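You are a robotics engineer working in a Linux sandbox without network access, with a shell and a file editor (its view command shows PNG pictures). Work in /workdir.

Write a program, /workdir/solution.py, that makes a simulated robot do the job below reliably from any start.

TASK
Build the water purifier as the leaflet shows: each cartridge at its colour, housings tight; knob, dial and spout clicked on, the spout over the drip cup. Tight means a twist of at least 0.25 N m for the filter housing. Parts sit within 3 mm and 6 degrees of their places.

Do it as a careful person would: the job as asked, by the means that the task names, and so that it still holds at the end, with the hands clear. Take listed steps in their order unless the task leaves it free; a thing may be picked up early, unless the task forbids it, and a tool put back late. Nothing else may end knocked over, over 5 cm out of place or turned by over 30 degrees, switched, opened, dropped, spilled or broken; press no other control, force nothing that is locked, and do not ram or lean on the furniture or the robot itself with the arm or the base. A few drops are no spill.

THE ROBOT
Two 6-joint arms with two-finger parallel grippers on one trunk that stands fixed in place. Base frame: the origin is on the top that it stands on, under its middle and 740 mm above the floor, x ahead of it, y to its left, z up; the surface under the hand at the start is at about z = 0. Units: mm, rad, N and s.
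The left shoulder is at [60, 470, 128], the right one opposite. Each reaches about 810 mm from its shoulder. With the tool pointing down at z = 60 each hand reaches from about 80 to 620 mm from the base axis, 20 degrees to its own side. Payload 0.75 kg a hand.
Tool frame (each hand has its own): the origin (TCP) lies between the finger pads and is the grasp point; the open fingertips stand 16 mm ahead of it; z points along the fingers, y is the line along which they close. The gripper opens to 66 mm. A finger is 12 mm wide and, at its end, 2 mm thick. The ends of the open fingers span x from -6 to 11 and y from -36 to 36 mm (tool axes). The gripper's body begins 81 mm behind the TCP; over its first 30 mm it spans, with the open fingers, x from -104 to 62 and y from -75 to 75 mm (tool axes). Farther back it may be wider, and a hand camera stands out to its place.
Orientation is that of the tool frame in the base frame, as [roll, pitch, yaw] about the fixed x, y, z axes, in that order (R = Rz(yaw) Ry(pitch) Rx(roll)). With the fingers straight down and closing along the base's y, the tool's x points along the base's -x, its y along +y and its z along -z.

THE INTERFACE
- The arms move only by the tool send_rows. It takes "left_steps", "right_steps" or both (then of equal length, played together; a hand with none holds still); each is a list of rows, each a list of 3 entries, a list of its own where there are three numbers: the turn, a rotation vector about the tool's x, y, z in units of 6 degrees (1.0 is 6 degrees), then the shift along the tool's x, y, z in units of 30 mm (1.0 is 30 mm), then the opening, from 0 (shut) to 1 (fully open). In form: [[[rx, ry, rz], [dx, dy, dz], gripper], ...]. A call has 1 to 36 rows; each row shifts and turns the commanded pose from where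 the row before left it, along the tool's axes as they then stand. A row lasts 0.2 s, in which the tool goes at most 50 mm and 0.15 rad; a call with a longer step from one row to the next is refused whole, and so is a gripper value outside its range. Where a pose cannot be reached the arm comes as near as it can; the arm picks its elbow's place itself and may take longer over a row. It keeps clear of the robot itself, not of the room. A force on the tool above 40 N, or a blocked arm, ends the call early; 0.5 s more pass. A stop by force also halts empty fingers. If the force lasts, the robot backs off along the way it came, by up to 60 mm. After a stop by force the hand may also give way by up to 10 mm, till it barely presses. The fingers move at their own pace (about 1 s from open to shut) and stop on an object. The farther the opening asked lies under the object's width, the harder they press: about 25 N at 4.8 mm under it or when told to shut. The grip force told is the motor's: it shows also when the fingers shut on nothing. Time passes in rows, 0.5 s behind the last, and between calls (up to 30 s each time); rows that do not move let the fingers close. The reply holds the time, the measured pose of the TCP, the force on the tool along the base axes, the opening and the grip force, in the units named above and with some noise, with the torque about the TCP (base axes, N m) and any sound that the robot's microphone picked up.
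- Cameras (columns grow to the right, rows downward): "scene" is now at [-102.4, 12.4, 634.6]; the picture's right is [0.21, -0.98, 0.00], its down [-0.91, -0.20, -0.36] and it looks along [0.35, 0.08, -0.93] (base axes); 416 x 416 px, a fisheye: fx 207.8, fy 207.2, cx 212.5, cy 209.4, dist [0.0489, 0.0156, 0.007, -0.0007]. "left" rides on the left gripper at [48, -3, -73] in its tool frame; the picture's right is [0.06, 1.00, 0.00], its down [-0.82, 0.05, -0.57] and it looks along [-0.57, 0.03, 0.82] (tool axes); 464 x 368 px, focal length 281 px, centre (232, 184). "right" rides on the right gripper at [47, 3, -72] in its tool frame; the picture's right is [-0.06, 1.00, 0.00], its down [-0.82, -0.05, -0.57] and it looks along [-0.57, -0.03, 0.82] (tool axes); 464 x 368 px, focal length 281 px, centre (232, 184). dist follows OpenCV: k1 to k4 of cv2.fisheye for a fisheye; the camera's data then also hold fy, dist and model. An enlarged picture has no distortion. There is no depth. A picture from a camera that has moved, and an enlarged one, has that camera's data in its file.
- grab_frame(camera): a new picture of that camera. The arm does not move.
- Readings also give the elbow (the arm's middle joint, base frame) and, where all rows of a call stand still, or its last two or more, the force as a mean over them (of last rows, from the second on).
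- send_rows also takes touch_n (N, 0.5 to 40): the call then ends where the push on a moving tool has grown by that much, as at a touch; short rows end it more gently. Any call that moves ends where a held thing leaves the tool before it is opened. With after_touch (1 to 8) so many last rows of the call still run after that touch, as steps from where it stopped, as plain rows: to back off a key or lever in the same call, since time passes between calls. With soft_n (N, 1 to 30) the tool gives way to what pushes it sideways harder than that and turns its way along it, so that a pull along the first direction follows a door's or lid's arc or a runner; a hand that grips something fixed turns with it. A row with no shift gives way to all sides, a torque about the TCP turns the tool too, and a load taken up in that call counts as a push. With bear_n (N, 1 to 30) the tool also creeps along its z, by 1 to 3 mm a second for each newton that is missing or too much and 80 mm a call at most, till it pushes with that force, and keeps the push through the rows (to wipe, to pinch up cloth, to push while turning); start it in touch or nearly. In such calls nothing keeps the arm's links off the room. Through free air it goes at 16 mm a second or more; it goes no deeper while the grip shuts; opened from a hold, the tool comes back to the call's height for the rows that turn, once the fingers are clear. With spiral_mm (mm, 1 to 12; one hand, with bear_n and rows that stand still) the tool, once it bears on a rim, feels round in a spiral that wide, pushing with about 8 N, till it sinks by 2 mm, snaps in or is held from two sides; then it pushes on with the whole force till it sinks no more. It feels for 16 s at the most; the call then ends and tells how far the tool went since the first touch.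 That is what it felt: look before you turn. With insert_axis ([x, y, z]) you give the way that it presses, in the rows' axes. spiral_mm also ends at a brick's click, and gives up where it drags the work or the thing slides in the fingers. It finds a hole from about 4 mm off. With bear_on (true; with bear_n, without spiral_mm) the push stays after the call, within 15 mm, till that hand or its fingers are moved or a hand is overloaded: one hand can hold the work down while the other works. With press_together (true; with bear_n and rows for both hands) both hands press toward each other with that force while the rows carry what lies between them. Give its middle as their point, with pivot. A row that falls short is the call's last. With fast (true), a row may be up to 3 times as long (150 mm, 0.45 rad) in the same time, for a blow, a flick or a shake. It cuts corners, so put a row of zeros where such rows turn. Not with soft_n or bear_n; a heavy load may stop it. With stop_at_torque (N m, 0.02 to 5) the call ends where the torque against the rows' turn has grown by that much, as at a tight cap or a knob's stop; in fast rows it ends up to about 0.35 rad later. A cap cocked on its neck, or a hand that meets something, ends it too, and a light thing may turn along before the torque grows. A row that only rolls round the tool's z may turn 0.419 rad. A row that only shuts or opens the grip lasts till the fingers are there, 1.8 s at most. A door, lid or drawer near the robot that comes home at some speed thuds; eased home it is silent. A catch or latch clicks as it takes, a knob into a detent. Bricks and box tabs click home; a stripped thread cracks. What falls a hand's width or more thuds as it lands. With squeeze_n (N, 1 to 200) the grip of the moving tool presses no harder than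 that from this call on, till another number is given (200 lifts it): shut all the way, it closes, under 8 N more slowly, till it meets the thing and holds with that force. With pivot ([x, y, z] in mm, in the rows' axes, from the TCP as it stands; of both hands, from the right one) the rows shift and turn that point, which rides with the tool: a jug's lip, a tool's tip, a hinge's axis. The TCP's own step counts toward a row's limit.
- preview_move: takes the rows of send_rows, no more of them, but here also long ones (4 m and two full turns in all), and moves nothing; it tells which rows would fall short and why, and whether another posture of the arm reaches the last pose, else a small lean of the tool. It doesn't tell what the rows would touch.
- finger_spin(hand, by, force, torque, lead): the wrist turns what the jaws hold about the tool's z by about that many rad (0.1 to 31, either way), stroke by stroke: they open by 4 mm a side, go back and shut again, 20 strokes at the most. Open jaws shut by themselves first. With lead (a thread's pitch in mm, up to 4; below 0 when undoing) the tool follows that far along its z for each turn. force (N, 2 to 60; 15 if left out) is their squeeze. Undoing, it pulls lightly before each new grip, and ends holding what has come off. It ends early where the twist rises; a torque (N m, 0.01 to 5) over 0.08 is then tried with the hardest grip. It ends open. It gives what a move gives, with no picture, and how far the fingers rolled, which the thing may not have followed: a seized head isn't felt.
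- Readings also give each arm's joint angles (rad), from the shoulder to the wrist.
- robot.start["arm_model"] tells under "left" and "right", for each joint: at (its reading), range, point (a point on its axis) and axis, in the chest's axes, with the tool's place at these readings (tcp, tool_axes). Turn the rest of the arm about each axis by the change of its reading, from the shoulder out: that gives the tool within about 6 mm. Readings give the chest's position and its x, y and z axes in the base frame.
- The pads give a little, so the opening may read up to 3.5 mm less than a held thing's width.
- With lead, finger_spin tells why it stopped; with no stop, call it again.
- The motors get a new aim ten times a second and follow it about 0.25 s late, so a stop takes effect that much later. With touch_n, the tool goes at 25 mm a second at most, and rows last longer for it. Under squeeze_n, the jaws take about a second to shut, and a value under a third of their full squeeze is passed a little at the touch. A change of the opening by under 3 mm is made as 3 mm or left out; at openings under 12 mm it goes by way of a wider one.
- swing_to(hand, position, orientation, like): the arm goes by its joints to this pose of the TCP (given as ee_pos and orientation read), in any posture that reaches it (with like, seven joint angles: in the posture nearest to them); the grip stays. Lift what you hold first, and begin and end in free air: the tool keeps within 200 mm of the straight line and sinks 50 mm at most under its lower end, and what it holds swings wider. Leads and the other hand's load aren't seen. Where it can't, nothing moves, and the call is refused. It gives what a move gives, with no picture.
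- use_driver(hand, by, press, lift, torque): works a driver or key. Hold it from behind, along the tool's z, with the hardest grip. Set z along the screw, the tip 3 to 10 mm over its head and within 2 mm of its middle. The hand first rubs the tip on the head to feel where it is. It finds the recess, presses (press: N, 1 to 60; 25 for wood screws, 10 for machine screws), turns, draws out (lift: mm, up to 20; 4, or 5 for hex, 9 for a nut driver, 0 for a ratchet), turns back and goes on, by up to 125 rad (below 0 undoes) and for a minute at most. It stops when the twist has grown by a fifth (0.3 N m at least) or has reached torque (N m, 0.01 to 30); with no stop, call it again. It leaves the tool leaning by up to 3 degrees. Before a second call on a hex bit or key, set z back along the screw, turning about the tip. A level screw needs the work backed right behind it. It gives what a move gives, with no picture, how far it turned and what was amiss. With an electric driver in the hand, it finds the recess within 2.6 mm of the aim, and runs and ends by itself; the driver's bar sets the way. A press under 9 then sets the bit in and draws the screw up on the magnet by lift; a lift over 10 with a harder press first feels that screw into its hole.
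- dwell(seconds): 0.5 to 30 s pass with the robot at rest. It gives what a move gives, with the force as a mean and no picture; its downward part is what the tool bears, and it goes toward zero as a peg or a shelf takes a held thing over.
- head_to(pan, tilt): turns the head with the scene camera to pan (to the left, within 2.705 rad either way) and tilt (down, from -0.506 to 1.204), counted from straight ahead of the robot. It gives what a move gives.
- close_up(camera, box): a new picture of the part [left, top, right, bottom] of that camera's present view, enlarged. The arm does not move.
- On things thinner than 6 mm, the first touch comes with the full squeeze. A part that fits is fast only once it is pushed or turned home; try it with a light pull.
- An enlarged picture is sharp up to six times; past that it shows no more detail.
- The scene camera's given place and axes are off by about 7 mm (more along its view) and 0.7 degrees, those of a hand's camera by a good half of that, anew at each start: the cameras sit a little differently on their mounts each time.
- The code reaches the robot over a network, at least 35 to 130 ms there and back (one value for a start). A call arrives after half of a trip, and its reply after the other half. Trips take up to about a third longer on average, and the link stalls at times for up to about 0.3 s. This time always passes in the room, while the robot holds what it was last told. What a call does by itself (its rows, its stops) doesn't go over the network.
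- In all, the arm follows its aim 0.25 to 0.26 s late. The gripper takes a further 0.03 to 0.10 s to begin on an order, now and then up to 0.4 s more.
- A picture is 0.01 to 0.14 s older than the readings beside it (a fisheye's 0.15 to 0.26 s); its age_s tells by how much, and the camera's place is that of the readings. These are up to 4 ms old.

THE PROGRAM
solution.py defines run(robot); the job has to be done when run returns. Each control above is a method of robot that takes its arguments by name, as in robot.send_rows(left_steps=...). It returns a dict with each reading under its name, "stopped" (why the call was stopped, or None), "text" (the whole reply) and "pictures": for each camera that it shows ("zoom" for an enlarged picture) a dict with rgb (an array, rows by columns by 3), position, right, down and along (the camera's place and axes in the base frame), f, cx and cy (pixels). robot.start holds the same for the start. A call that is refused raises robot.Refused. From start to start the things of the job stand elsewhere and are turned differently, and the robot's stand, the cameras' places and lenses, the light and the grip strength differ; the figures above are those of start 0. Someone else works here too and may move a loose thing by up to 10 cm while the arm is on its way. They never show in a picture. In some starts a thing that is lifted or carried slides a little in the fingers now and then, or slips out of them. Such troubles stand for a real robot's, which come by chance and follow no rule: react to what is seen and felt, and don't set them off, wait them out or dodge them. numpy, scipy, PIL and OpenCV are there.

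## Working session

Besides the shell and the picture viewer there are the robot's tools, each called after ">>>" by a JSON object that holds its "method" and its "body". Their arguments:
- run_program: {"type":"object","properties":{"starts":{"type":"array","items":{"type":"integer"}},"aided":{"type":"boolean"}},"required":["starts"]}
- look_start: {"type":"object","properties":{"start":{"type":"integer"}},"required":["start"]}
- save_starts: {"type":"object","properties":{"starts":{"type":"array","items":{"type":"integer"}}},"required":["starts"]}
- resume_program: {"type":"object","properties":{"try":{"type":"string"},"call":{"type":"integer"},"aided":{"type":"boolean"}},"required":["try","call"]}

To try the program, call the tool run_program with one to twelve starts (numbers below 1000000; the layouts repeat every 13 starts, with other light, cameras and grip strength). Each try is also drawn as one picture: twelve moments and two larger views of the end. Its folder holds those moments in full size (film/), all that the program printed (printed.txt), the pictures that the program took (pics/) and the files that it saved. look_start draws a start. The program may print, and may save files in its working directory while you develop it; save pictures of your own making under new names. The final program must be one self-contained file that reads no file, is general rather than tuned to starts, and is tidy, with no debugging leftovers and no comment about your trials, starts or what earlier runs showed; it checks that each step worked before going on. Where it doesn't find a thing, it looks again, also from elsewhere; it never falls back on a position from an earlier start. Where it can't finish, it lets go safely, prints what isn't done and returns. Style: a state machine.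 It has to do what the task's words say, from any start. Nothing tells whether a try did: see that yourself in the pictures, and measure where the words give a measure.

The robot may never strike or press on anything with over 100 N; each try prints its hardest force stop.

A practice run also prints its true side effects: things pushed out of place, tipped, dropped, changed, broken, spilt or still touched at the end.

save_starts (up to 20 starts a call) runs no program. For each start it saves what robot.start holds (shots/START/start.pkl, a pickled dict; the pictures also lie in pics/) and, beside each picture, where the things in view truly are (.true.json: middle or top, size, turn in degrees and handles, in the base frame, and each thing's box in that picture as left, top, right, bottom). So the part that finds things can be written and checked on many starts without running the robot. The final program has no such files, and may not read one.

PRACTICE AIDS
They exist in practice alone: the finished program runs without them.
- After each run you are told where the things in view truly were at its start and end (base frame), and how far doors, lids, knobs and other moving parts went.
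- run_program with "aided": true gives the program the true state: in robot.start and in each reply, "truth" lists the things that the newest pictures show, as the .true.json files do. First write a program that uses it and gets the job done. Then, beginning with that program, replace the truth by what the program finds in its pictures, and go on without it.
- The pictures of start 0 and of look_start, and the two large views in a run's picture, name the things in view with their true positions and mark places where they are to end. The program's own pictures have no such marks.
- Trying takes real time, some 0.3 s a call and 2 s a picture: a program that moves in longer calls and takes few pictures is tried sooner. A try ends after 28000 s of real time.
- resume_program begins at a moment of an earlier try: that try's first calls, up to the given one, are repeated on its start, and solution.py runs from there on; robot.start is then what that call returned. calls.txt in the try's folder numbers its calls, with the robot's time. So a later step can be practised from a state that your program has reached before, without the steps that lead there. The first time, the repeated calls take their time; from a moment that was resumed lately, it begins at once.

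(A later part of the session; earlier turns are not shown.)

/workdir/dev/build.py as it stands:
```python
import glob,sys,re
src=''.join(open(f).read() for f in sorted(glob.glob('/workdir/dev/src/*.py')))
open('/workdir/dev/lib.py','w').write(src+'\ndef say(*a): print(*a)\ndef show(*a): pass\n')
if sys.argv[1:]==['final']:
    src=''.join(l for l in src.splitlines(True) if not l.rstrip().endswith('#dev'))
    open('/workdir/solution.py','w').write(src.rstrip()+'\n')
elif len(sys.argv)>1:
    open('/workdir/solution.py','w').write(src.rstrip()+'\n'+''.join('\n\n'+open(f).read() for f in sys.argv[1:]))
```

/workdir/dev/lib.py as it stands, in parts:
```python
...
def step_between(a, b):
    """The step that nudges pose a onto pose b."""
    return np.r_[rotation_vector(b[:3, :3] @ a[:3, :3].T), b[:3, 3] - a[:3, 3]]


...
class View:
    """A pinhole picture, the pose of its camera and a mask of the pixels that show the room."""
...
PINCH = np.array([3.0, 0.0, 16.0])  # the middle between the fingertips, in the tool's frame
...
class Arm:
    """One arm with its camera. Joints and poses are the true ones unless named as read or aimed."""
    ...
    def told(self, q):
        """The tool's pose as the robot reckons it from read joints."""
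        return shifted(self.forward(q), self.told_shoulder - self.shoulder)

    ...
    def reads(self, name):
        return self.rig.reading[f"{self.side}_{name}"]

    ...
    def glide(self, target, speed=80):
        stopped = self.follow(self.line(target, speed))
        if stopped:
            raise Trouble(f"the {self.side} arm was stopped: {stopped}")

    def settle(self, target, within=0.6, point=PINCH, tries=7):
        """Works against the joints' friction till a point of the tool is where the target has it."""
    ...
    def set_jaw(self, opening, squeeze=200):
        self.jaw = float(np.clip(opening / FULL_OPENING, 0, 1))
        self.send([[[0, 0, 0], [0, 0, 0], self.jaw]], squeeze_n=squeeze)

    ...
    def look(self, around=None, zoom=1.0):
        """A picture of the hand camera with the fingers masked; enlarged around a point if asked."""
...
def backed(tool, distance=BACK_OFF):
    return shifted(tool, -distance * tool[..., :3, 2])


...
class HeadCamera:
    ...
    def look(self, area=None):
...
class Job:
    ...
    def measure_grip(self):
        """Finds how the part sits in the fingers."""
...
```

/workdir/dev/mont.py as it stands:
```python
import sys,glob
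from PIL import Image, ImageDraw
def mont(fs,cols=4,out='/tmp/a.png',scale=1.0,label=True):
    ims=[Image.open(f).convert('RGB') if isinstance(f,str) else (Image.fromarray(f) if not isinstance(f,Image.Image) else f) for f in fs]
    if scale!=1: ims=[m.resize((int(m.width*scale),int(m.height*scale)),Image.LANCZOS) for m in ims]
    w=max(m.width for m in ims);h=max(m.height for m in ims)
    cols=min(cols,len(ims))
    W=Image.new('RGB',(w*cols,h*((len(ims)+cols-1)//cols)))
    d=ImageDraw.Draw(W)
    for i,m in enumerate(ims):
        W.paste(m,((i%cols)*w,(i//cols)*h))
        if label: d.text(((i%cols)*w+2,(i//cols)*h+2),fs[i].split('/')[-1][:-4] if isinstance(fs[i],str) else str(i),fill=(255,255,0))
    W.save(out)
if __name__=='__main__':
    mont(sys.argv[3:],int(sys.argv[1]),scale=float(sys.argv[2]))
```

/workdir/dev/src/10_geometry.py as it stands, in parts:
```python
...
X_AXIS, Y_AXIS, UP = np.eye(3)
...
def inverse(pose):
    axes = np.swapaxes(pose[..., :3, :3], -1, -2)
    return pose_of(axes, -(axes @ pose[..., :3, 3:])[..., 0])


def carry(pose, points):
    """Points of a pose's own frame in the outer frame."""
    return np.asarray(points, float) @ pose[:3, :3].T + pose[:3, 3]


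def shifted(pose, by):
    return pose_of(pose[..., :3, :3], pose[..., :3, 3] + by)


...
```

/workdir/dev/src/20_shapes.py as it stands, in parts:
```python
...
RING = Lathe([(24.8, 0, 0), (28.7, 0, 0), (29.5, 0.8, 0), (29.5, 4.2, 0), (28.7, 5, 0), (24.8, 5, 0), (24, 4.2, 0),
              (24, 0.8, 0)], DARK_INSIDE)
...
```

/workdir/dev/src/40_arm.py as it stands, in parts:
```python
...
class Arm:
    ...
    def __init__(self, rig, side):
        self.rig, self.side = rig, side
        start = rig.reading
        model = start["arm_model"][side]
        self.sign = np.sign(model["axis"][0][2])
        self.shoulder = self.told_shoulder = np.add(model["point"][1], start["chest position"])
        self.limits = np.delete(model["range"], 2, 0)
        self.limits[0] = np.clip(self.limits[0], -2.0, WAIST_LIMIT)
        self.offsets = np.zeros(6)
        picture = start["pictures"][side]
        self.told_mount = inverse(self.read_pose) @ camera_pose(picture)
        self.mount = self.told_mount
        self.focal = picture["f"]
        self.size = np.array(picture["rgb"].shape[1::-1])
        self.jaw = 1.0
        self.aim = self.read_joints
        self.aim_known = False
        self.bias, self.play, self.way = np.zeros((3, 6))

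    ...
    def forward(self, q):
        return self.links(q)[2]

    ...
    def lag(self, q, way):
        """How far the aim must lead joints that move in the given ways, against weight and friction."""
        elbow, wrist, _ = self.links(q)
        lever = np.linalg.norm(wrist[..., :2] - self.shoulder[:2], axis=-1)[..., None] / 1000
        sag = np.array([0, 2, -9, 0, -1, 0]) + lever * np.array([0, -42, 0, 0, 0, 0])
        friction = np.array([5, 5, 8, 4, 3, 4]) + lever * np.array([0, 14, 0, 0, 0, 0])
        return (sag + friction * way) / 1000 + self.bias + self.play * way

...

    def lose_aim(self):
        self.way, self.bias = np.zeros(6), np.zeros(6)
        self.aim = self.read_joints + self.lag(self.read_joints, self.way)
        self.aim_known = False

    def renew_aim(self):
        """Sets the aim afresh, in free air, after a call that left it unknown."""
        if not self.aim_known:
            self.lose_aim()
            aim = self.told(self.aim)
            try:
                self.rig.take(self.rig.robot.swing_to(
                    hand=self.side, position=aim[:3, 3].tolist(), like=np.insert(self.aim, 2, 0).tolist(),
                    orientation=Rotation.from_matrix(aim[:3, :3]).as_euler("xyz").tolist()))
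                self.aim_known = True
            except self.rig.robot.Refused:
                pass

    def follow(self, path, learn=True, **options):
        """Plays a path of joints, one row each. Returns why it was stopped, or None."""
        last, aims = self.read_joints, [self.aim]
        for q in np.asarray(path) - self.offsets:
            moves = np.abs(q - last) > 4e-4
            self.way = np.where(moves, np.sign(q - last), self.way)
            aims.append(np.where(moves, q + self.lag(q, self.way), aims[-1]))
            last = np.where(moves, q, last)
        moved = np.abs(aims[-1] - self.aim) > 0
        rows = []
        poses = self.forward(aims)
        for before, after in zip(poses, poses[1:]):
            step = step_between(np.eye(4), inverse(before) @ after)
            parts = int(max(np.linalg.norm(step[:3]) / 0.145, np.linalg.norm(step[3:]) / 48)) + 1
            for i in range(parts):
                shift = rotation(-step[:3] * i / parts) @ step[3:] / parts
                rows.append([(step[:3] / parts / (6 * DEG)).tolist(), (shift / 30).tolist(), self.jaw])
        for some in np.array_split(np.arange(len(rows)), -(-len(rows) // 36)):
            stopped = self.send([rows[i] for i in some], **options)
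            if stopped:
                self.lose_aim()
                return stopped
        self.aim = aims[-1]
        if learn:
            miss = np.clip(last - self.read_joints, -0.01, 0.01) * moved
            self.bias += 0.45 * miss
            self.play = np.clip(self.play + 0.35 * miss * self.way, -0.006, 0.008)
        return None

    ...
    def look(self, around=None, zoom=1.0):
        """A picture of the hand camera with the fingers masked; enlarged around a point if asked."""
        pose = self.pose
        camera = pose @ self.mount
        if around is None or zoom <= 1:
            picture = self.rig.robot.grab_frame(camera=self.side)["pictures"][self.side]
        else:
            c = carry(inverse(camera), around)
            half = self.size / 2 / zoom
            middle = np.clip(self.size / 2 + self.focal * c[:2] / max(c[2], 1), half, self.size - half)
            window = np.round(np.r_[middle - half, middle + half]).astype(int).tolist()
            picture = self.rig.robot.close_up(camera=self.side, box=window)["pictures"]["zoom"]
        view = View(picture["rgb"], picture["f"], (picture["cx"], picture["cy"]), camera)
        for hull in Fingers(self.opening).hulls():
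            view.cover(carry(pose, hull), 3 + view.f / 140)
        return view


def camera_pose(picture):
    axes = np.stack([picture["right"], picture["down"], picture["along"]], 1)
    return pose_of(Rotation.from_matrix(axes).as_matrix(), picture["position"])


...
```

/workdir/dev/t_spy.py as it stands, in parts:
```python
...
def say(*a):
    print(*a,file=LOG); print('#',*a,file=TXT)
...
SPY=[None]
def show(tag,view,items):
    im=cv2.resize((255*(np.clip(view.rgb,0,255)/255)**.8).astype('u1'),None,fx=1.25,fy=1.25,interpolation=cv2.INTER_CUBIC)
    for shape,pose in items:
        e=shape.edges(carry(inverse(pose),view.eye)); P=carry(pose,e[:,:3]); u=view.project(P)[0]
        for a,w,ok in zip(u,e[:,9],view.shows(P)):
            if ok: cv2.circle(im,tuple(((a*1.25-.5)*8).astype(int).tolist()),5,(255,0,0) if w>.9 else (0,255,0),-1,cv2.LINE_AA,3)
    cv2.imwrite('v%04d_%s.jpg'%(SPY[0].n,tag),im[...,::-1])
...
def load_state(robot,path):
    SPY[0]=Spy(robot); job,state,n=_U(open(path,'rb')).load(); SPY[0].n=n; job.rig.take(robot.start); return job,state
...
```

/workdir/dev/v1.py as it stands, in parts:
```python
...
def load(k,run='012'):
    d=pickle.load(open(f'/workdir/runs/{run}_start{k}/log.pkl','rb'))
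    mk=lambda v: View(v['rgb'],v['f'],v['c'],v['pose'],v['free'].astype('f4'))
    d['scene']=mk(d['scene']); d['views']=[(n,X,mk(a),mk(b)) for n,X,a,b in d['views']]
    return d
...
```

```bash
cd /workdir/runs/014_start14; python3 /workdir/dev/mont.py 5 0.6 v00[4-9]*.jpg v01[0-4][0-6]*.jpg v0128*.jpg v0129*.jpg; sed -n 60,175p texts.txt | cut -c1-250 | grep -v "^#" | grep -v "{'left_steps': 1}" | head -70
```

```text
42 grab_frame {'camera': 'scene'} None 
43 send_rows {'left_steps': 1, 'squeeze_n': 200} 72.2 left joints allow a turn about the tool's z of: [2.793, -3.142]
44 send_rows {'left_steps': 13} 75.5 left joints allow a turn about the tool's z of: [3.84, -2.094]
45 grab_frame {'camera': 'left'} None 
46 close_up {'camera': 'left', 'box': [138, 14, 326, 163]} None 
47 send_rows {'left_steps': 2} 76.9 left joints allow a turn about the tool's z of: [3.84, -2.094]
50 send_rows {'left_steps': 5} 80.1 left joints allow a turn about the tool's z of: [4.014, -2.094]
57 send_rows {'left_steps': 1, 'squeeze_n': 3} 88.1 left joints allow a turn about the tool's z of: [4.014, -2.094]
58 send_rows {'left_steps': 4} 89.4 left joints allow a turn about the tool's z of: [3.84, -2.094]
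59 grab_frame {'camera': 'left'} None 
60 close_up {'camera': 'left', 'box': [86, 14, 379, 246]} None 
61 send_rows {'left_steps': 22} 95.7 left joints allow a turn about the tool's z of: [1.571, -4.363]
62 grab_frame {'camera': 'left'} None 
63 close_up {'camera': 'left', 'box': [86, 9, 376, 238]} None 
64 grab_frame {'camera': 'left'} None 
70 send_rows {'left_steps': 5, 'touch_n': 8} 101.6 left joints allow a turn about the tool's z of: [1.571, -4.363]|stopped in row 2 (left hand): the force on the tool changed by as much as was asked; the commanded pose now lies on the row's line, as 
71 send_rows {'left_steps': 1, 'squeeze_n': 200} 102.6 left joints allow a turn about the tool's z of: [1.571, -4.363]
72 send_rows {'left_steps': 6} 104.4 left joints allow a turn about the tool's z of: [1.745, -4.363]
73 grab_frame {'camera': 'left'} None 
74 close_up {'camera': 'left', 'box': [145, 0, 318, 137]} None 
75 send_rows {'left_steps': 1, 'squeeze_n': 200} 106.7 left joints allow a turn about the tool's z of: [1.745, -4.363]
76 swing_to {'hand': 'left', 'position': [222.02, -110.6, 137.52], 'like': [1.16, 0.94, 0.0, 0.43, 0.43, 1.62, -1.3], 'orientation': [3.1, 0.45, 0.62]} 107.5 
77 send_rows {'left_steps': 25} 113.6 left joints allow a turn about the tool's z of: [3.142, -2.967]
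78 grab_frame {'camera': 'left'} None 
79 close_up {'camera': 'left', 'box': [141, 16, 326, 162]} None 
80 send_rows {'left_steps': 2} 114.9 left joints allow a turn about the tool's z of: [3.142, -2.967]
81 send_rows {'left_steps': 5} 116.5 left joints allow a turn about the tool's z of: [3.142, -2.967]
89 send_rows {'left_steps': 1, 'squeeze_n': 3} 124.4 left joints allow a turn about the tool's z of: [3.142, -2.967]
90 send_rows {'left_steps': 4} 125.8 left joints allow a turn about the tool's z of: [3.142, -2.967]
91 grab_frame {'camera': 'left'} None 
92 close_up {'camera': 'left', 'box': [90, 29, 373, 253]} None 
93 send_rows {'left_steps': 18} 130.8 left joints allow a turn about the tool's z of: [4.189, -1.745]
94 grab_frame {'camera': 'left'} None 
95 close_up {'camera': 'left', 'box': [104, 40, 360, 243]} None 
96 grab_frame {'camera': 'left'} None 
107 send_rows {'left_steps': 5, 'touch_n': 8} 141.1 left joints allow a turn about the tool's z of: [4.189, -1.745]|stopped in row 5 (left hand): the force on the tool changed by as much as was asked; the commanded pose now lies on the row's line, as
108 send_rows {'left_steps': 1, 'squeeze_n': 200} 142.7 left joints allow a turn about the tool's z of: [4.189, -1.745]
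109 send_rows {'left_steps': 6} 144.6 left joints allow a turn about the tool's z of: [4.189, -1.745]
110 grab_frame {'camera': 'left'} None 
111 close_up {'camera': 'left', 'box': [152, 32, 311, 159]} None 
```

View /tmp/a.png

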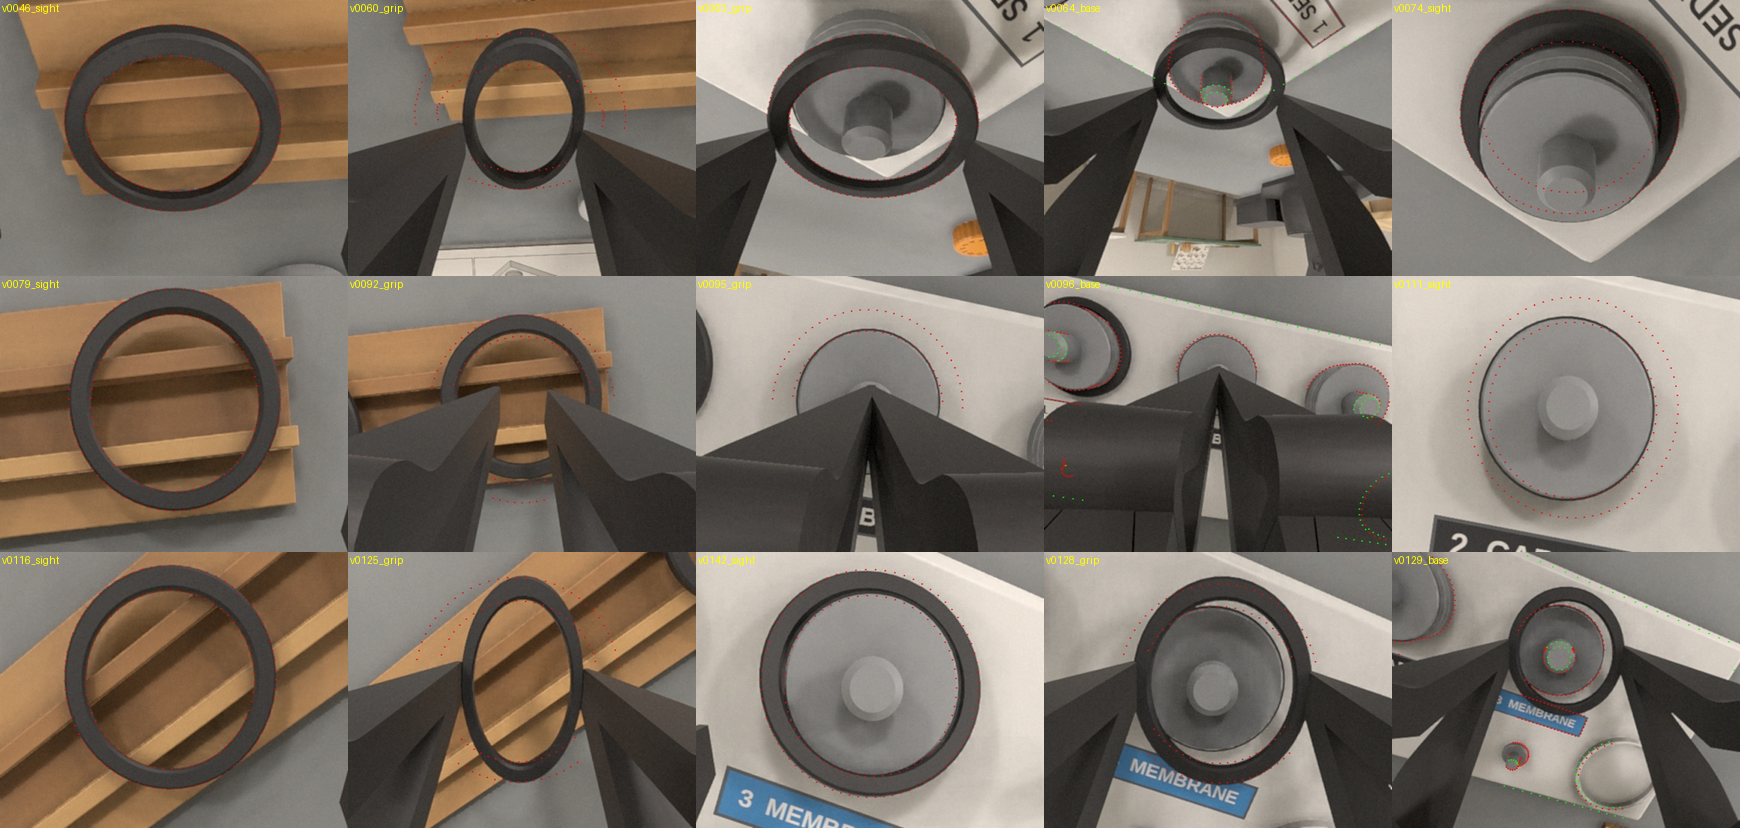

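```bash
cd /workdir/dev; cat > e1.py <<'E'
def run(robot):
    job,state=load_state(robot,'/workdir/runs/014_start14/s0046_grasp.pkl'); robot=SPY[0]
    arm,take=job.arm,job.move.take
    def where(tag): say(tag,round(job.rig.reading['t'],1),carry(arm.pose,PINCH)-carry(take,PINCH),(arm.aim-arm.read_joints)*1000,arm.way,arm.opening,arm.reads('finger_force'))
    def wait(n):
        for i in range(n):
            job.rig.take(robot.dwell(seconds=1.0)); where('  dwell')
    arm.glide(backed(take,38)); where('g1'); wait(4)
    arm.settle(backed(take,38),0.7); where('s1'); wait(4)
    arm.glide(take,45); where('g2'); wait(2)
    arm.settle(take,0.7); where('s2'); wait(3)
    job.grip=inverse(arm.pose)@job.part.pose
    for w in (57,54):
        arm.set_jaw(w); where('jaw%d'%w); show('j%d'%w,arm.look(job.part.middle,1.6),[(RING,job.part.pose)])
    arm.glide(shifted(arm.pose,UP*25),40); where('lift'); job.measure_grip()
    for w in (51,48,54):
        arm.set_jaw(w); where('jaw%d'%w); job.measure_grip()
E
python3 build.py t_spy.py e1.py
```

```text
(no output)
```

>>> {"method": "resume_program", "body": {"try": "014_start14", "call": 46, "aided": true}}

```text
start 14: the program ran to its end; ended at 118 s after 45 calls; force stops 0; side effects: none; picture: runs/015_start14/film.png
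truly, at the start (base frame, mm): purifier base middle [243.0, -9.0, 28.0], turned 87.0 degrees; sealing ring middle [394.0, 170.0, 17.0], turned -93.0 degrees; sediment cartridge middle [324.0, -387.0, 48.0], turned -77.0 degrees; sealing ring middle [399.0, 260.0, 17.0], turned -93.0 degrees; carbon cartridge middle [311.0, -448.0, 48.0], turned -93.0 degrees; sealing ring middle [405.0, 350.0, 17.0], turned -93.0 degrees; membrane cartridge middle [344.0, -317.0, 48.0], turned 93.0 degrees; spout collar middle [487.0, -50.0, 5.0], turned 112.0 degrees; drip cup middle [196.0, -439.0, 11.0], turned 104.0 degrees; drip grille middle [504.0, 209.0, 5.0], turned -167.0 degrees; filter housing middle [457.0, -195.0, 29.0], turned 67.0 degrees; filter housing middle [453.0, -311.0, 29.0], turned 4.0 degrees; filter housing middle [415.0, -480.0, 29.0], turned 157.0 degrees; swan-neck spout middle [291.0, -237.0, 73.0], turned -80.0 degrees; flow knob middle [476.0, -382.0, 10.0], turned 127.0 degrees; month dial middle [126.0, -290.0, 7.0], turned 80.0 degrees
truly, at the end (base frame, mm): purifier base middle [243.0, -9.0, 28.0], turned 87.0 degrees; sealing ring middle [393.0, 172.0, 17.0], turned -92.0 degrees; sediment cartridge middle [324.0, -387.0, 48.0], turned -77.0 degrees; sealing ring middle [399.0, 260.0, 17.0], turned -93.0 degrees; carbon cartridge middle [311.0, -448.0, 48.0], turned -93.0 degrees; sealing ring middle [405.0, 350.0, 17.0], turned -93.0 degrees; membrane cartridge middle [344.0, -317.0, 48.0], turned 93.0 degrees; spout collar middle [487.0, -50.0, 5.0], turned 112.0 degrees; drip cup middle [196.0, -439.0, 11.0], turned 104.0 degrees; drip grille middle [504.0, 209.0, 5.0], turned -167.0 degrees; filter housing middle [457.0, -195.0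, 29.0], turned 67.0 degrees; filter housing middle [453.0, -311.0, 29.0], turned 4.0 degrees; filter housing middle [415.0, -480.0, 29.0], turned 157.0 degrees; swan-neck spout middle [291.0, -237.0, 73.0], turned -80.0 degrees; flow knob middle [476.0, -382.0, 10.0], turned 127.0 degrees; month dial middle [126.0, -290.0, 7.0], turned 80.0 degrees
```

```bash
cd /workdir/runs/015_start14; cat log.txt; python3 /workdir/dev/mont.py 3 0.6 v*.jpg
```

```text
g1 76.7 [-15.57   4.53  34.26] [-3.4  -2.8  -0.61 -8.19 -6.51 14.28] [-1.  1.  1. -1. -1.  1.] 66.0 0.0
  dwell 78.3 [-15.41   4.75  32.65] [-2.43 -6.49 -1.02 -8.36 -4.39 14.33] [-1.  1.  1. -1. -1.  1.] 66.0 0.1
  dwell 79.9 [-15.52   4.94  32.35] [-2.27 -6.43 -2.29 -7.92 -3.2  13.87] [-1.  1.  1. -1. -1.  1.] 66.0 0.0
  dwell 81.5 [-15.52   4.94  32.05] [-2.26 -6.98 -2.69 -7.54 -2.32 13.38] [-1.  1.  1. -1. -1.  1.] 66.0 0.1
  dwell 83.1 [-15.53   5.14  31.85] [-1.9  -6.93 -3.55 -7.35 -1.46 13.4 ] [-1.  1.  1. -1. -1.  1.] 66.0 0.0
s1 89.0 [-14.97   3.85  35.88] [ -5.74 -27.97 -14.03 -11.57  -9.18  10.26] [-1. -1. -1. -1.  1.  1.] 66.0 0.0
  dwell 90.5 [-14.3    3.62  36.8 ] [ -5.92 -26.75 -13.46  -7.76  -8.17   8.63] [-1. -1. -1. -1.  1.  1.] 66.0 0.1
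  dwell 92.1 [-13.96   3.41  37.32] [ -6.28 -26.32 -12.72  -5.66  -8.15   7.03] [-1. -1. -1. -1.  1.  1.] 66.0 0.0
  dwell 93.7 [-13.76   3.41  37.81] [ -5.8  -25.72 -11.66  -6.64  -9.36   6.75] [-1. -1. -1. -1.  1.  1.] 66.0 0.1
  dwell 95.3 [-13.44   3.31  38.22] [ -5.68 -25.52 -10.68  -5.93  -9.81   6.61] [-1. -1. -1. -1.  1.  1.] 66.0 0.1
g2 96.9 [0.56 0.91 0.22] [ -4.94  -7.37 -14.09  -7.71  -9.47   5.78] [-1.  1. -1. -1. -1.  1.] 66.0 0.1
  dwell 98.5 [0.99 0.7  0.34] [ -5.08  -7.84 -13.58  -4.84  -8.4    3.37] [-1.  1. -1. -1. -1.  1.] 66.0 0.1
  dwell 100.1 [1.   0.4  0.24] [ -5.62  -8.62 -12.76  -4.62  -8.59   2.71] [-1.  1. -1. -1. -1.  1.] 66.0 0.1
s2 105.7 [-1.38 -0.05 -0.61] [ -5.76  -5.57 -17.28   1.2   -1.54  -4.17] [-1.  1. -1.  1.  1. -1.] 66.0 0.1
  dwell 107.3 [-1.05 -0.19 -0.6 ] [ -5.66  -5.68 -17.8    3.76   0.76  -7.17] [-1.  1. -1.  1.  1. -1.] 66.0 0.0
  dwell 108.9 [-0.85 -0.18 -0.5 ] [ -5.28  -5.83 -17.15   3.3    0.42  -6.33] [-1.  1. -1.  1.  1. -1.] 66.0 0.1
  dwell 110.5 [-0.75 -0.18 -0.51] [ -5.08  -6.   -16.88   3.16   0.38  -6.01] [-1.  1. -1.  1.  1. -1.] 66.0 0.1
jaw57 111.5 [ 0.35 -0.22 -0.31] [ -3.01  -6.74 -15.62   3.58   2.73  -6.11] [-1.  1. -1.  1.  1. -1.] 57.2 0.3
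jaw54 112.4 [-0.77  0.89 -0.75] [ -1.75  -6.26 -15.26  -6.87  -4.28   5.41] [-1.  1. -1.  1.  1. -1.] 52.5 0.5
lift 113.9 [-0.73  1.47 25.01] [ -1.76 -24.48 -18.65   4.58  -1.7   -9.43] [-1. -1. -1.  1.  1. -1.] 52.3 0.0
grip found 0.10 vis 0.79 [-0.65 -3.29  0.33 -1.15  1.69 -4.26] opening 52.3
jaw51 114.9 [-0.59  1.24 25.42] [ -2.25 -23.64 -18.97   6.46  -0.57 -12.07] [-1. -1. -1.  1.  1. -1.] 52.3 0.1
grip found 0.11 vis 0.79 [ 1.23 -1.14 -0.47  0.14 -0.15 -0.54] opening 52.3
jaw48 116.1 [-0.65 -0.09 26.38] [ -2.34 -23.83 -14.17  -2.13  -3.36  -2.67] [-1. -1. -1.  1.  1. -1.] 48.4 0.0
grip found 0.12 vis 0.76 [ 0.37 -1.03 -0.08 -0.12  0.74  0.69] opening 48.4
jaw54 117.4 [-0.79  0.13 26.56] [ -1.45 -23.27 -13.59  -5.88  -5.19   2.14] [-1. -1. -1.  1.  1. -1.] 54.3 0.0
grip found 0.11 vis 0.81 [ 0.35  0.34 -0.12  0.24  0.16 -0.28] opening 54.3
```

View /tmp/a.png

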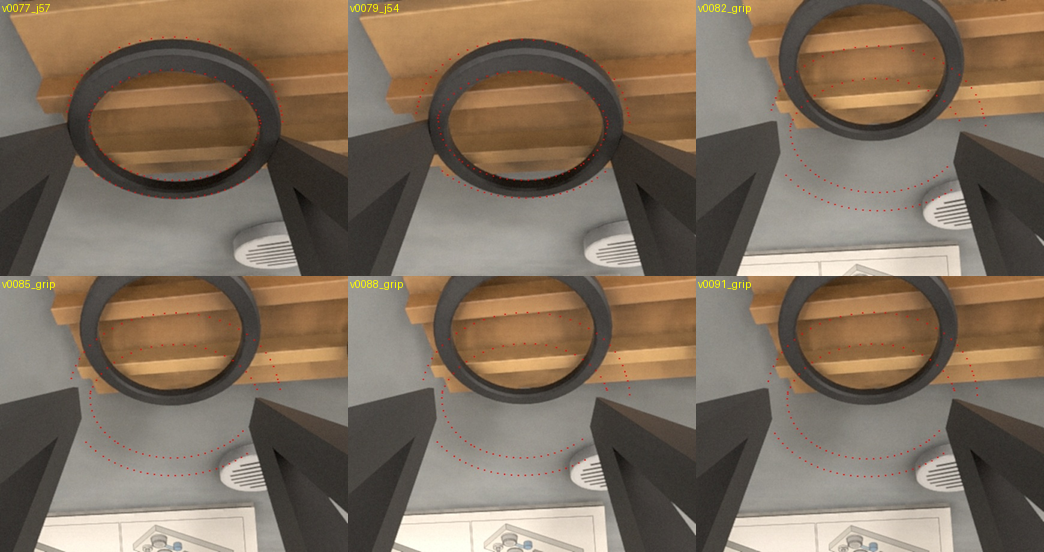

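```bash
cd /workdir/dev
python3 - <<'E'
import re
p='src/40_arm.py'; s=open(p).read()
old=s[s.index("    def lose_aim(self):"):s.index("    def renew_aim(self):")]
s=s.replace(old,'''    def lose_aim(self):
        self.bias = np.zeros(6)
        self.aim = self.read_joints + self.lag(self.read_joints, 0)
        self.aim_known = False

''')
old=s[s.index("    def follow(self, path"):s.index("        rows = []\n        poses = self.forward(aims)")]
s=s.replace(old,'''    def follow(self, path, learn=True, **options):
        """Plays a path of joints, one row each, and lets the joints rest at its end.
        Returns why it was stopped, or None."""
        last, way, aims = self.read_joints, np.zeros(6), [self.aim]
        for q in np.asarray(path) - self.offsets:
            moves = np.abs(q - last) > 4e-4
            way, last = np.where(moves, np.sign(q - last), way), np.where(moves, q, last)
            aims.append(last + self.lag(last, way))
        aims += [aims[-1]] * 3 + [last + self.lag(last, 0)]
''')
s=s.replace("np.clip(last - self.read_joints, -0.01, 0.01) * moved","np.clip(last - self.read_joints, -0.01, 0.01) * np.abs(way)")
s=s.replace("0.35 * miss * self.way","0.35 * miss * way")
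s=s.replace("self.bias, self.play, self.way = np.zeros((3, 6))","self.bias, self.play = np.zeros((2, 6))")
s=s.replace('''        pose = self.pose
        camera = pose @ self.mount
        if around is None''','''        if around is None''')
s=s.replace("c = carry(inverse(camera), around)","c = carry(inverse(self.pose @ self.mount), around)")
s=s.replace('''        view = View(picture["rgb"], picture["f"], (picture["cx"], picture["cy"]), camera)
        for hull''','''        read = camera_pose(picture) @ inverse(self.told_mount)
        self.rig.take({f"{self.side}_ee_pos": read[:3, 3],
                       f"{self.side}_orientation": Rotation.from_matrix(read[:3, :3]).as_euler("xyz")})
        pose = self.pose
        view = View(picture["rgb"], picture["f"], (picture["cx"], picture["cy"]), pose @ self.mount)
        for hull''')
open(p,'w').write(s)
E
cat > e1.py <<'E'
def run(robot):
    job,state=load_state(robot,'/workdir/runs/014_start14/s0046_grasp.pkl'); robot=SPY[0]
    arm,take=job.arm,job.move.take
    T=backed(take,38)
    def where(tag): say(tag,round(job.rig.reading['t'],1),carry(arm.pose,PINCH)-carry(T,PINCH),(arm.aim-arm.read_joints)*1000,arm.opening,arm.reads('finger_force'))
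    def wait(n):
        for i in range(n):
            job.rig.take(robot.dwell(seconds=1.0)); where('  dwell')
    arm.glide(T); where('g1'); wait(2)
    for i in range(5): arm.settle(T,0.01,tries=1); where('s')
    wait(3)
    for i in range(4): arm.set_jaw(66); where('zero')
    arm.look(); where('look'); arm.look(job.part.middle,2); where('zoom')
    for w in (50,20,66,20,0,20): arm.set_jaw(w); where('jaw%d'%w)
    rs=np.random.default_rng(0)
    for k in range(6):
        T=shifted(backed(take,38),rs.normal(0,4,3))
        for i in range(4): arm.settle(T,0.01,tries=1); where('s%d'%k)
    say(arm.bias*1000,arm.play*1000)
E
python3 build.py t_spy.py e1.py
```

```text
(no output)
```

>>> {"method": "resume_program", "body": {"try": "014_start14", "call": 46}}

```text
start 14: the program ran to its end; ended at 143 s after 47 calls; force stops 0; side effects: none; picture: runs/016_start14/film.png
truly, at the start (base frame, mm): purifier base middle [243.0, -9.0, 28.0], turned 87.0 degrees; sealing ring middle [394.0, 170.0, 17.0], turned -93.0 degrees; sediment cartridge middle [324.0, -387.0, 48.0], turned -77.0 degrees; sealing ring middle [399.0, 260.0, 17.0], turned -93.0 degrees; carbon cartridge middle [311.0, -448.0, 48.0], turned -93.0 degrees; sealing ring middle [405.0, 350.0, 17.0], turned -93.0 degrees; membrane cartridge middle [344.0, -317.0, 48.0], turned 93.0 degrees; spout collar middle [487.0, -50.0, 5.0], turned 112.0 degrees; drip cup middle [196.0, -439.0, 11.0], turned 104.0 degrees; drip grille middle [504.0, 209.0, 5.0], turned -167.0 degrees; filter housing middle [457.0, -195.0, 29.0], turned 67.0 degrees; filter housing middle [453.0, -311.0, 29.0], turned 4.0 degrees; filter housing middle [415.0, -480.0, 29.0], turned 157.0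 degrees; swan-neck spout middle [291.0, -237.0, 73.0], turned -80.0 degrees; flow knob middle [476.0, -382.0, 10.0], turned 127.0 degrees; month dial middle [126.0, -290.0, 7.0], turned 80.0 degrees
truly, at the end (base frame, mm): purifier base middle [243.0, -9.0, 28.0], turned 87.0 degrees; sealing ring middle [394.0, 170.0, 17.0], turned -93.0 degrees; sediment cartridge middle [324.0, -387.0, 48.0], turned -77.0 degrees; sealing ring middle [399.0, 260.0, 17.0], turned -93.0 degrees; carbon cartridge middle [311.0, -448.0, 48.0], turned -93.0 degrees; sealing ring middle [405.0, 350.0, 17.0], turned -93.0 degrees; membrane cartridge middle [344.0, -317.0, 48.0], turned 93.0 degrees; spout collar middle [487.0, -50.0, 5.0], turned 112.0 degrees; drip cup middle [196.0, -439.0, 11.0], turned 104.0 degrees; drip grille middle [504.0, 209.0, 5.0], turned -167.0 degrees; filter housing middle [457.0, -195.0, 29.0], turned 67.0 degrees; filter housing middle [453.0, -311.0, 29.0], turned 4.0 degrees; filter housing middle [415.0, -480.0, 29.0], turned 157.0 degrees; swan-neck spout middle [291.0, -237.0, 73.0], turned -80.0 degrees; flow knob middle [476.0, -382.0, 10.0], turned 127.0 degrees; month dial middle [126.0, -290.0, 7.0], turned 80.0 degrees
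```

```bash
cd /workdir/runs/; cat $(ls -d * | tail -1)/log.txt
```

```text
g1 77.5 [-0.21  1.93 -0.84] [  3.28 -15.   -13.23  -3.29  -3.23  -0.34] 66.0 0.1
  dwell 79.1 [ 0.03  1.67 -0.22] [  2.32 -15.58  -9.94  -2.17  -7.62  -1.5 ] 66.0 0.1
  dwell 80.7 [0.22 1.46 0.07] [  2.78 -15.5   -8.92  -3.76  -7.73   0.39] 66.0 0.0
s 82.3 [-1.36 -0.88 -0.34] [ -1.71 -14.72 -13.35  -2.73  -1.37  -2.58] 66.0 0.1
s 83.9 [ 2.34 -2.68  3.65] [  0.63 -14.03  -2.63  -4.41  -1.68   4.94] 66.0 0.0
s 85.6 [-0.08  1.46 -2.12] [  0.67 -19.43  -9.16   0.79  -3.95  -5.1 ] 66.0 0.0
s 87.2 [ 1.79 -1.49  1.46] [  0.47 -19.59  -0.35  -1.12  -3.83  -4.35] 66.0 0.1
s 88.8 [-0.09 -0.28  0.23] [  0.6  -17.76  -4.39  -4.58  -2.26  -2.31] 66.0 0.0
  dwell 90.4 [-0.09 -0.28  0.23] [  0.61 -17.76  -4.39  -4.6   -2.26  -2.29] 66.0 0.0
  dwell 92.0 [-0.09 -0.28  0.33] [  0.61 -17.58  -4.25  -4.73  -2.56  -2.12] 66.0 0.0
  dwell 93.6 [-0.19 -0.28  0.33] [  0.4  -17.4   -4.52  -4.61  -2.54  -2.42] 66.0 0.1
zero 94.4 [-0.19 -0.28  0.43] [  0.4  -17.22  -4.38  -4.74  -2.84  -2.26] 66.0 0.0
zero 95.2 [-0.19 -0.28  0.43] [  0.39 -17.22  -4.39  -4.71  -2.84  -2.29] 66.0 0.1
zero 96.0 [-0.18 -0.26  0.44] [ -0.09 -17.63  -3.72  -3.54  -4.21  -1.77] 66.0 0.0
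zero 96.8 [-0.18 -0.26  0.44] [ -0.09 -17.63  -3.72  -3.54  -4.21  -1.77] 66.0 0.1
look 96.8 [-0.29  0.06  1.08] [ -0.13 -15.85  -3.77  -3.5   -6.4   -3.86] 66.0 0.1
zoom 96.8 [-0.29  0.06  1.08] [ -0.13 -15.85  -3.77  -3.5   -6.4   -3.86] 66.0 0.1
jaw50 98.0 [-0.51 -0.26  0.42] [  0.17 -16.98  -4.32  -6.32  -3.95   3.36] 49.9 0.0
jaw20 99.2 [-0.51 -0.16  0.42] [  0.35 -16.77  -4.62  -6.36  -3.82   3.54] 20.0 0.1
jaw66 100.5 [-0.5  -0.01  0.54] [ -0.02 -17.28  -3.13  -5.86  -7.01   2.97] 65.5 0.0
jaw20 101.9 [-0.6   0.09  0.54] [ -0.05 -16.89  -3.68  -5.79  -6.88   2.86] 20.3 0.1
jaw0 103.1 [-0.6   0.19  0.54] [  0.13 -16.68  -3.98  -5.83  -6.75   3.03] 0.0 23.3
jaw20 104.1 [-0.6   0.29  0.64] [  0.31 -16.29  -4.13  -6.01  -6.93   3.38] 20.0 0.1
s0 105.9 [-1.11  0.43 -1.33] [  0.12 -18.76  -7.57  -5.07  -1.88  -0.16] 20.0 0.0
s0 107.7 [-0.08  0.95  1.14] [ -0.14 -15.06  -6.73   1.55  -6.67  -7.78] 20.0 0.1
s0 109.3 [ 0.01 -0.43  1.7 ] [ -0.88 -13.32  -5.77   0.2   -5.2   -3.41] 20.0 0.1
s0 110.9 [-1.42  0.3  -1.24] [ -1.02 -15.04 -10.03  -3.89  -3.1   -3.03] 20.0 0.0
s1 112.5 [-2.25  0.19 -1.12] [ -2.88 -15.45  -9.32  -8.95  -8.84   6.25] 20.0 0.1
s1 114.0 [ 1.1  -1.47  0.91] [ -1.88 -16.15  -5.    -3.86  -3.09   2.03] 20.0 0.1
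s1 115.6 [ 0.4   0.93 -0.35] [ -1.18 -15.51  -8.55   1.27  -4.79  -6.01] 20.0 0.1
s1 117.2 [ 0.43 -1.49  0.77] [ -1.41 -15.46  -4.75  -6.78  -2.07   1.7 ] 20.0 0.0
s2 118.8 [ 0.7   0.08 -1.03] [  1.03 -19.49  -3.7   -7.69  -4.17   2.17] 20.0 0.1
s2 120.4 [ 1.49  0.06 -0.1 ] [  1.9  -19.49  -3.01  -3.62  -2.82   3.54] 20.0 0.0
s2 122.0 [ 0.14  1.73 -1.1 ] [  3.16 -18.59  -7.44  -3.24  -3.96   4.49] 20.0 0.1
s2 123.6 [-0.38  1.3  -1.02] [  3.62 -17.76  -9.17  -5.38  -3.39   4.49] 20.0 0.0
s3 125.2 [-0.59 -0.42 -0.16] [  0.43 -18.87  -7.12  -3.78  -3.95  -0.06] 20.0 0.1
s3 126.8 [-0.44  0.39 -0.36] [  1.31 -20.09  -5.13  -6.99  -9.67   5.34] 20.0 0.1
s3 128.4 [ 0.43 -1.43  0.43] [  1.28 -18.16  -6.85  -3.29   1.04   4.18] 20.0 0.0
s3 129.9 [-0.08  0.89  0.28] [  1.1  -18.7   -4.82  -2.   -10.26  -0.53] 20.0 0.1
s4 131.5 [ 0.51 -2.31  1.03] [ -1.84 -19.52  -1.9    0.94  -3.4   -2.18] 20.0 0.0
s4 133.1 [ 0.2  -1.8   0.72] [ -2.66 -19.26  -1.88   1.05  -2.16  -3.15] 20.0 0.2
s4 134.9 [-0.37  0.21  0.2 ] [ -0.62 -15.71  -7.66  -0.65   1.68  -0.28] 20.0 0.1
s4 136.5 [-1.27  0.12 -0.04] [  0.04 -14.06  -9.25  -8.96   1.96   6.21] 20.0 0.0
s5 138.1 [-0.87  2.01 -0.96] [  1.3  -16.36  -7.96  -5.22  -6.84   4.48] 20.0 0.1
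s5 139.7 [ 1.26 -0.15  1.25] [  2.17 -15.59  -4.65  -2.18  -3.24   1.03] 20.0 0.1
s5 141.3 [ 0.06  0.45 -0.37] [  2.53 -18.1   -3.53  -6.91  -7.39   4.14] 20.0 0.0
s5 142.9 [-1.9  -0.63 -0.54] [ -3.05 -18.64  -3.14  -4.3  -10.56   1.84] 20.0 0.1
[-0.4  -4.58  4.84 -3.25 -5.46  2.54] [-1.45 -0.   -0.4  -3.7  -0.94 -4.11]
```

```bash
cd /workdir/runs/016_start14; ls pics | tail -3; cat pics/$(ls pics | grep json | grep -v true | tail -1); echo; python3 -c "
import pickle,numpy as np
s=pickle.load(open('/workdir/shots/0/start.pkl','rb'))
print({k:v for k,v in s['pictures']['left'].items() if k!='rgb'}); print(s['left_ee_pos'],s['left_orientation'],s['left_joint angles'])"; grep -n "grab_frame\|close_up" calls.txt | tail -3; tail -5 calls.txt | cut -c1-300
```

```text
078_left.png
079_zoom.json
079_zoom.png
{"position": [302.4, 187.0, 117.7], "right": [0.1323, 0.9886, -0.072], "down": [0.5264, -0.0086, 0.8502], "along": [0.8399, -0.1504, -0.5215], "f": 562.3, "cx": 232.0, "cy": 368.0, "age_s": 0.02}
{'position': array([277.1, 136.4, 292.9]), 'right': array([-0.054 ,  0.9984,  0.0173]), 'down': array([0.825 , 0.0348, 0.564 ]), 'along': array([ 0.5625,  0.0448, -0.8255]), 'f': 281.2, 'cx': 232.0, 'cy': 184.0, 'age_s': 0.111}
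[324.5, 139.8, 218.5] [3.124, -0.014, 3.136] [0.895, 0.234, 0.0, 1.295, 0.0, 1.634, 0.888]
46:46 75.7 s close_up
62:62 96.8 s grab_frame
63:63 97.0 s close_up
89 136.5 s send_rows
90 138.1 s send_rows
91 139.7 s send_rows
92 141.3 s send_rows
93 142.9 s send_rows
```

```bash
cd /workdir/dev; python3 - <<'E'
from lib import *
import pickle,glob
np.set_printoptions(precision=2,suppress=True,linewidth=200)
ref=None
for f in sorted(glob.glob('/workdir/shots/*/start.pkl'))[:8]:
    s=pickle.load(open(f,'rb'))
    class R: reading=s
    a=Arm(R,'left'); ref=a.told_mount if ref is None else ref
    q=np.delete(s['left_joint angles'],2)
    print(f[15:18],a.told_mount[:3,3],step_between(ref,a.told_mount)[:3]*1000,step_between(a.told(q),a.read_pose)*[1e3,1e3,1e3,1,1,1])
E
```

```text
0/s [ 48.42  -2.37 -73.78] [0. 0. 0.] [ 0.99  0.49  1.28 -0.06 -0.21 -0.6 ]
1/s [ 47.59  -2.45 -73.5 ] [-2.11 -0.92  0.15] [-1.31 -2.25 -0.85  0.13 -0.1   0.73]
10/ [ 47.8   -3.23 -73.22] [0.13 0.97 0.86] [ 0.44 -2.84  1.55  0.53 -0.27  0.37]
11/ [ 47.59  -3.51 -73.61] [-1.02 -0.56 -0.82] [ 0.91 -1.11  2.56  0.5   0.29  0.19]
12/ [ 48.05  -3.14 -73.3 ] [-1.83  0.63  1.82] [-1.59 -1.74  2.29  0.44 -0.21  0.29]
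2/s [ 47.27  -3.48 -73.87] [-1.2  -0.63 -0.31] [-0.28 -1.83  0.83 -0.16  0.01  0.4 ]
3/s [ 47.31  -3.37 -73.52] [0.69 1.07 0.91] [ 1.31 -1.54 -0.44  0.08 -0.37 -0.27]
4/s [ 48.2   -2.66 -73.38] [-2.04 -0.31 -0.58] [-0.11 -0.69  0.51  0.45  0.    0.  ]
```

```bash
cd /workdir/dev; cat > e1.py <<'E'
def run(robot):
    job,state=load_state(robot,'/workdir/runs/014_start14/s0154_align.pkl'); robot=SPY[0]
    arm=job.arm; rs=np.random.default_rng(0); out=[]
    q0=arm.joints-np.array([0,.03,0,0,0,0])
    arm.follow([q0],learn=False); arm.bias[:]=0; arm.play[:]=0
    for k in range(60):
        before=arm.read_joints; q=arm.joints
        d=rs.normal(0,0.004,6)*(rs.random(6)<.7); d=np.where(np.abs(q+d-q0)>.015,-d,d)
        arm.follow([q+d],learn=False)
        r=dict(job.rig.reading); 
        p=robot.grab_frame(camera=arm.side)['pictures'][arm.side]
        out.append(dict(d=d,before=before,after=arm.read_joints,q=np.delete(arm.reads('joint angles'),2),pose=arm.read_pose,cam=camera_pose(p),aim=arm.aim))
    pickle.dump(out,open('out.pkl','wb'))
E
python3 build.py t_spy.py e1.py
```

```text
(no output)
```

>>> {"method": "resume_program", "body": {"try": "014_start14", "call": 154}}

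```text
start 14: the program ran to its end; ended at 300 s after 121 calls; force stops 0; side effects: pur filter0 is still touched; picture: runs/017_start14/film.png
truly, at the start (base frame, mm): purifier base middle [243.0, -9.0, 28.0], turned 87.0 degrees; sealing ring middle [394.0, 170.0, 17.0], turned -93.0 degrees; sediment cartridge middle [324.0, -387.0, 48.0], turned -77.0 degrees; sealing ring middle [399.0, 260.0, 17.0], turned -93.0 degrees; carbon cartridge middle [311.0, -448.0, 48.0], turned -93.0 degrees; sealing ring middle [405.0, 350.0, 17.0], turned -93.0 degrees; membrane cartridge middle [344.0, -317.0, 48.0], turned 93.0 degrees; spout collar middle [487.0, -50.0, 5.0], turned 112.0 degrees; drip cup middle [196.0, -439.0, 11.0], turned 104.0 degrees; drip grille middle [504.0, 209.0, 5.0], turned -167.0 degrees; filter housing middle [457.0, -195.0, 29.0], turned 67.0 degrees; filter housing middle [453.0, -311.0, 29.0], turned 4.0 degrees; filter housing middle [415.0, -480.0, 29.0], turned 157.0 degrees; swan-neck spout middle [291.0, -237.0, 73.0], turned -80.0 degrees; flow knob middle [476.0, -382.0, 10.0], turned 127.0 degrees; month dial middle [126.0, -290.0, 7.0], turned 80.0 degrees
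truly, at the end (base frame, mm): purifier base middle [243.0, -9.0, 28.0], turned 87.0 degrees; sealing ring middle [204.0, -122.0, 29.0], turned 137.0 degrees; sediment cartridge middle [139.0, -135.0, 98.0], turned -56.0 degrees; sealing ring middle [211.0, 46.0, 38.0], turned -41.0 degrees; sealing ring middle [404.0, 350.0, 17.0], turned -92.0 degrees; spout collar middle [487.0, -50.0, 5.0], turned 112.0 degrees; drip cup middle [196.0, -439.0, 11.0], turned 104.0 degrees; drip grille middle [504.0, 209.0, 5.0], turned -167.0 degrees; filter housing middle [457.0, -195.0, 29.0], turned 67.0 degrees; filter housing middle [453.0, -311.0, 29.0], turned 4.0 degrees; filter housing middle [415.0, -480.0, 29.0], turned 157.0 degrees; month dial middle [126.0, -290.0, 7.0], turned 80.0 degrees; peg block middle [313.0, -234.0, 14.0], turned -80.0 degrees; ribbed board middle [399.0, 260.0, 7.0], turned -93.0 degrees
```

```bash
cd /workdir/dev; cat > a1.py <<'E'
from lib import *
import pickle,glob
np.set_printoptions(precision=2,suppress=True,linewidth=200)
O=pickle.load(open(sorted(glob.glob('/workdir/runs/*/out.pkl'))[-1],'rb'))
class R: reading=pickle.load(open('/workdir/shots/1/start.pkl','rb'))
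a=Arm(R,'right'); S=[1e3,1e3,1e3,1,1,1]
A=[a.told(o['q']) for o in O]; B=[o['pose'] for o in O]; C=[o['cam']@inverse(a.told_mount) for o in O]
sd=lambda X,Y: np.var([step_between(x,y)*S for x,y in zip(X,Y)],axis=0)
ab,ac,bc=sd(A,B),sd(A,C),sd(B,C)
f=lambda v: np.sqrt(np.maximum(v/2,0))
print('joints',f(ab+ac-bc),'\npose',f(ab+bc-ac),'\ncam',f(ac+bc-ab))
d=np.array([o['d'] for o in O])[1:]*1e3; q=np.array([o['q'] for o in O])*1e3; dq=np.diff(q,axis=0)
for j in range(6):
    m=np.abs(d[:,j])>.4; M=np.c_[np.ones(m.sum()),np.sign(d[m,j]),d[m,j]]; c=np.linalg.lstsq(M,dq[m,j],rcond=None)[0]
    print(j,'bias,play,gain',c,'res',np.std(dq[m,j]-M@c).round(2),'still',dq[~m,j].mean().round(2),dq[~m,j].std().round(2))
E
python3 a1.py
```

```text
joints [0.79 0.59 0.8  0.23 0.21 0.25] 
pose [0.65 0.57 0.73 0.   0.1  0.13] 
cam [0.49 0.26 0.   0.16 0.13 0.  ]
0 bias,play,gain [2.96 1.5  0.86] res 2.07 still 0.55 0.86
1 bias,play,gain [-2.43  0.71  1.02] res 2.06 still -0.29 0.57
2 bias,play,gain [5.45 4.36 0.51] res 1.45 still 1.35 1.68
3 bias,play,gain [1.66 1.68 0.86] res 1.65 still 0.92 1.6
4 bias,play,gain [-0.97  0.22  1.04] res 2.09 still -0.9 2.49
5 bias,play,gain [-1.82  2.15  0.71] res 1.94 still -0.33 1.17
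```

```bash
cd /workdir/dev; cat >> a1.py <<'E'
for j in (0,1,2):
    print(j,' '.join('%+.0f/%+.0f'%(a,b) for a,b in zip(d[:,j],dq[:,j])))
E
python3 a1.py | tail -3
```

```text
0 -9/-7 +4/+4 -3/-2 +7/+12 -2/+0 +0/+0 -5/+0 +1/+4 -0/+0 +3/+9 -1/+0 -2/+0 +0/+0 -6/+0 +1/+5 +5/+5 -3/+0 -2/-2 +1/+2 +5/+9 +0/+0 +0/+0 +0/+0 +4/+9 -0/+0 +2/+7 -0/+0 +1/+3 +0/+0 -0/+0 +0/+0 -0/+0 -0/+2 -5/+0 +1/+7 +4/+10 -0/+2 +3/+10 +1/+4 +4/+12 -0/+0 -2/+0 +1/+4 +2/+3 -1/+0 -0/+0 +1/+5 +0/+0 -1/-3 +0/+2 -0/+0 -6/-7 -0/+1 +2/+9 +0/+2 -5/+0 -1/+0 +0/+2 +10/+14
1 -1/-1 +0/+0 -1/-2 +5/+3 -0/-1 -2/-4 +0/+0 -2/-5 +2/+3 +3/+2 +1/+0 +1/+0 +1/+0 +0/+0 -1/-2 +4/+6 +3/+0 -0/+0 -0/+0 +5/+7 +4/+3 -0/+0 +0/+0 -0/-2 -5/-7 +5/+4 +4/+2 +0/+0 -7/-7 -6/-13 +3/+2 -3/-9 -0/+0 +0/+0 +6/+6 +4/+0 +0/+0 -4/-13 +1/+0 +4/+0 +0/-1 +7/+5 +5/+5 +7/+5 -5/-8 +3/+0 +3/+0 -0/+0 +0/+0 +4/+0 +5/+3 +0/+0 +5/+0 +2/+2 +3/+2 -4/-7 +5/+1 +0/-1 +1/+0
2 -5/-2 -3/+2 -3/+0 -1/+0 -7/-6 -7/-1 +0/+5 -5/-2 -0/+0 +0/+4 +0/+0 -1/+0 -0/+0 +0/+0 -4/-4 -0/+0 -0/+0 -2/+0 -4/+0 -0/+2 -4/+0 +0/+0 -3/+0 +0/+2 -3/+0 -4/+0 -0/+0 -0/+0 -2/+0 +0/+1 -5/-1 -2/+0 +0/+1 -1/+0 -6/-1 -2/+0 -5/+0 -5/+0 -1/+0 +0/+1 -0/+0 -3/+0 -4/+0 -0/+4 -7/-4 +2/+13 +2/+10 +4/+12 +3/+13 +0/+3 +2/+7 -0/+0 -1/+0 +9/+14 +3/+9 -0/+0 +4/+15 -0/+4 -1/+0
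```

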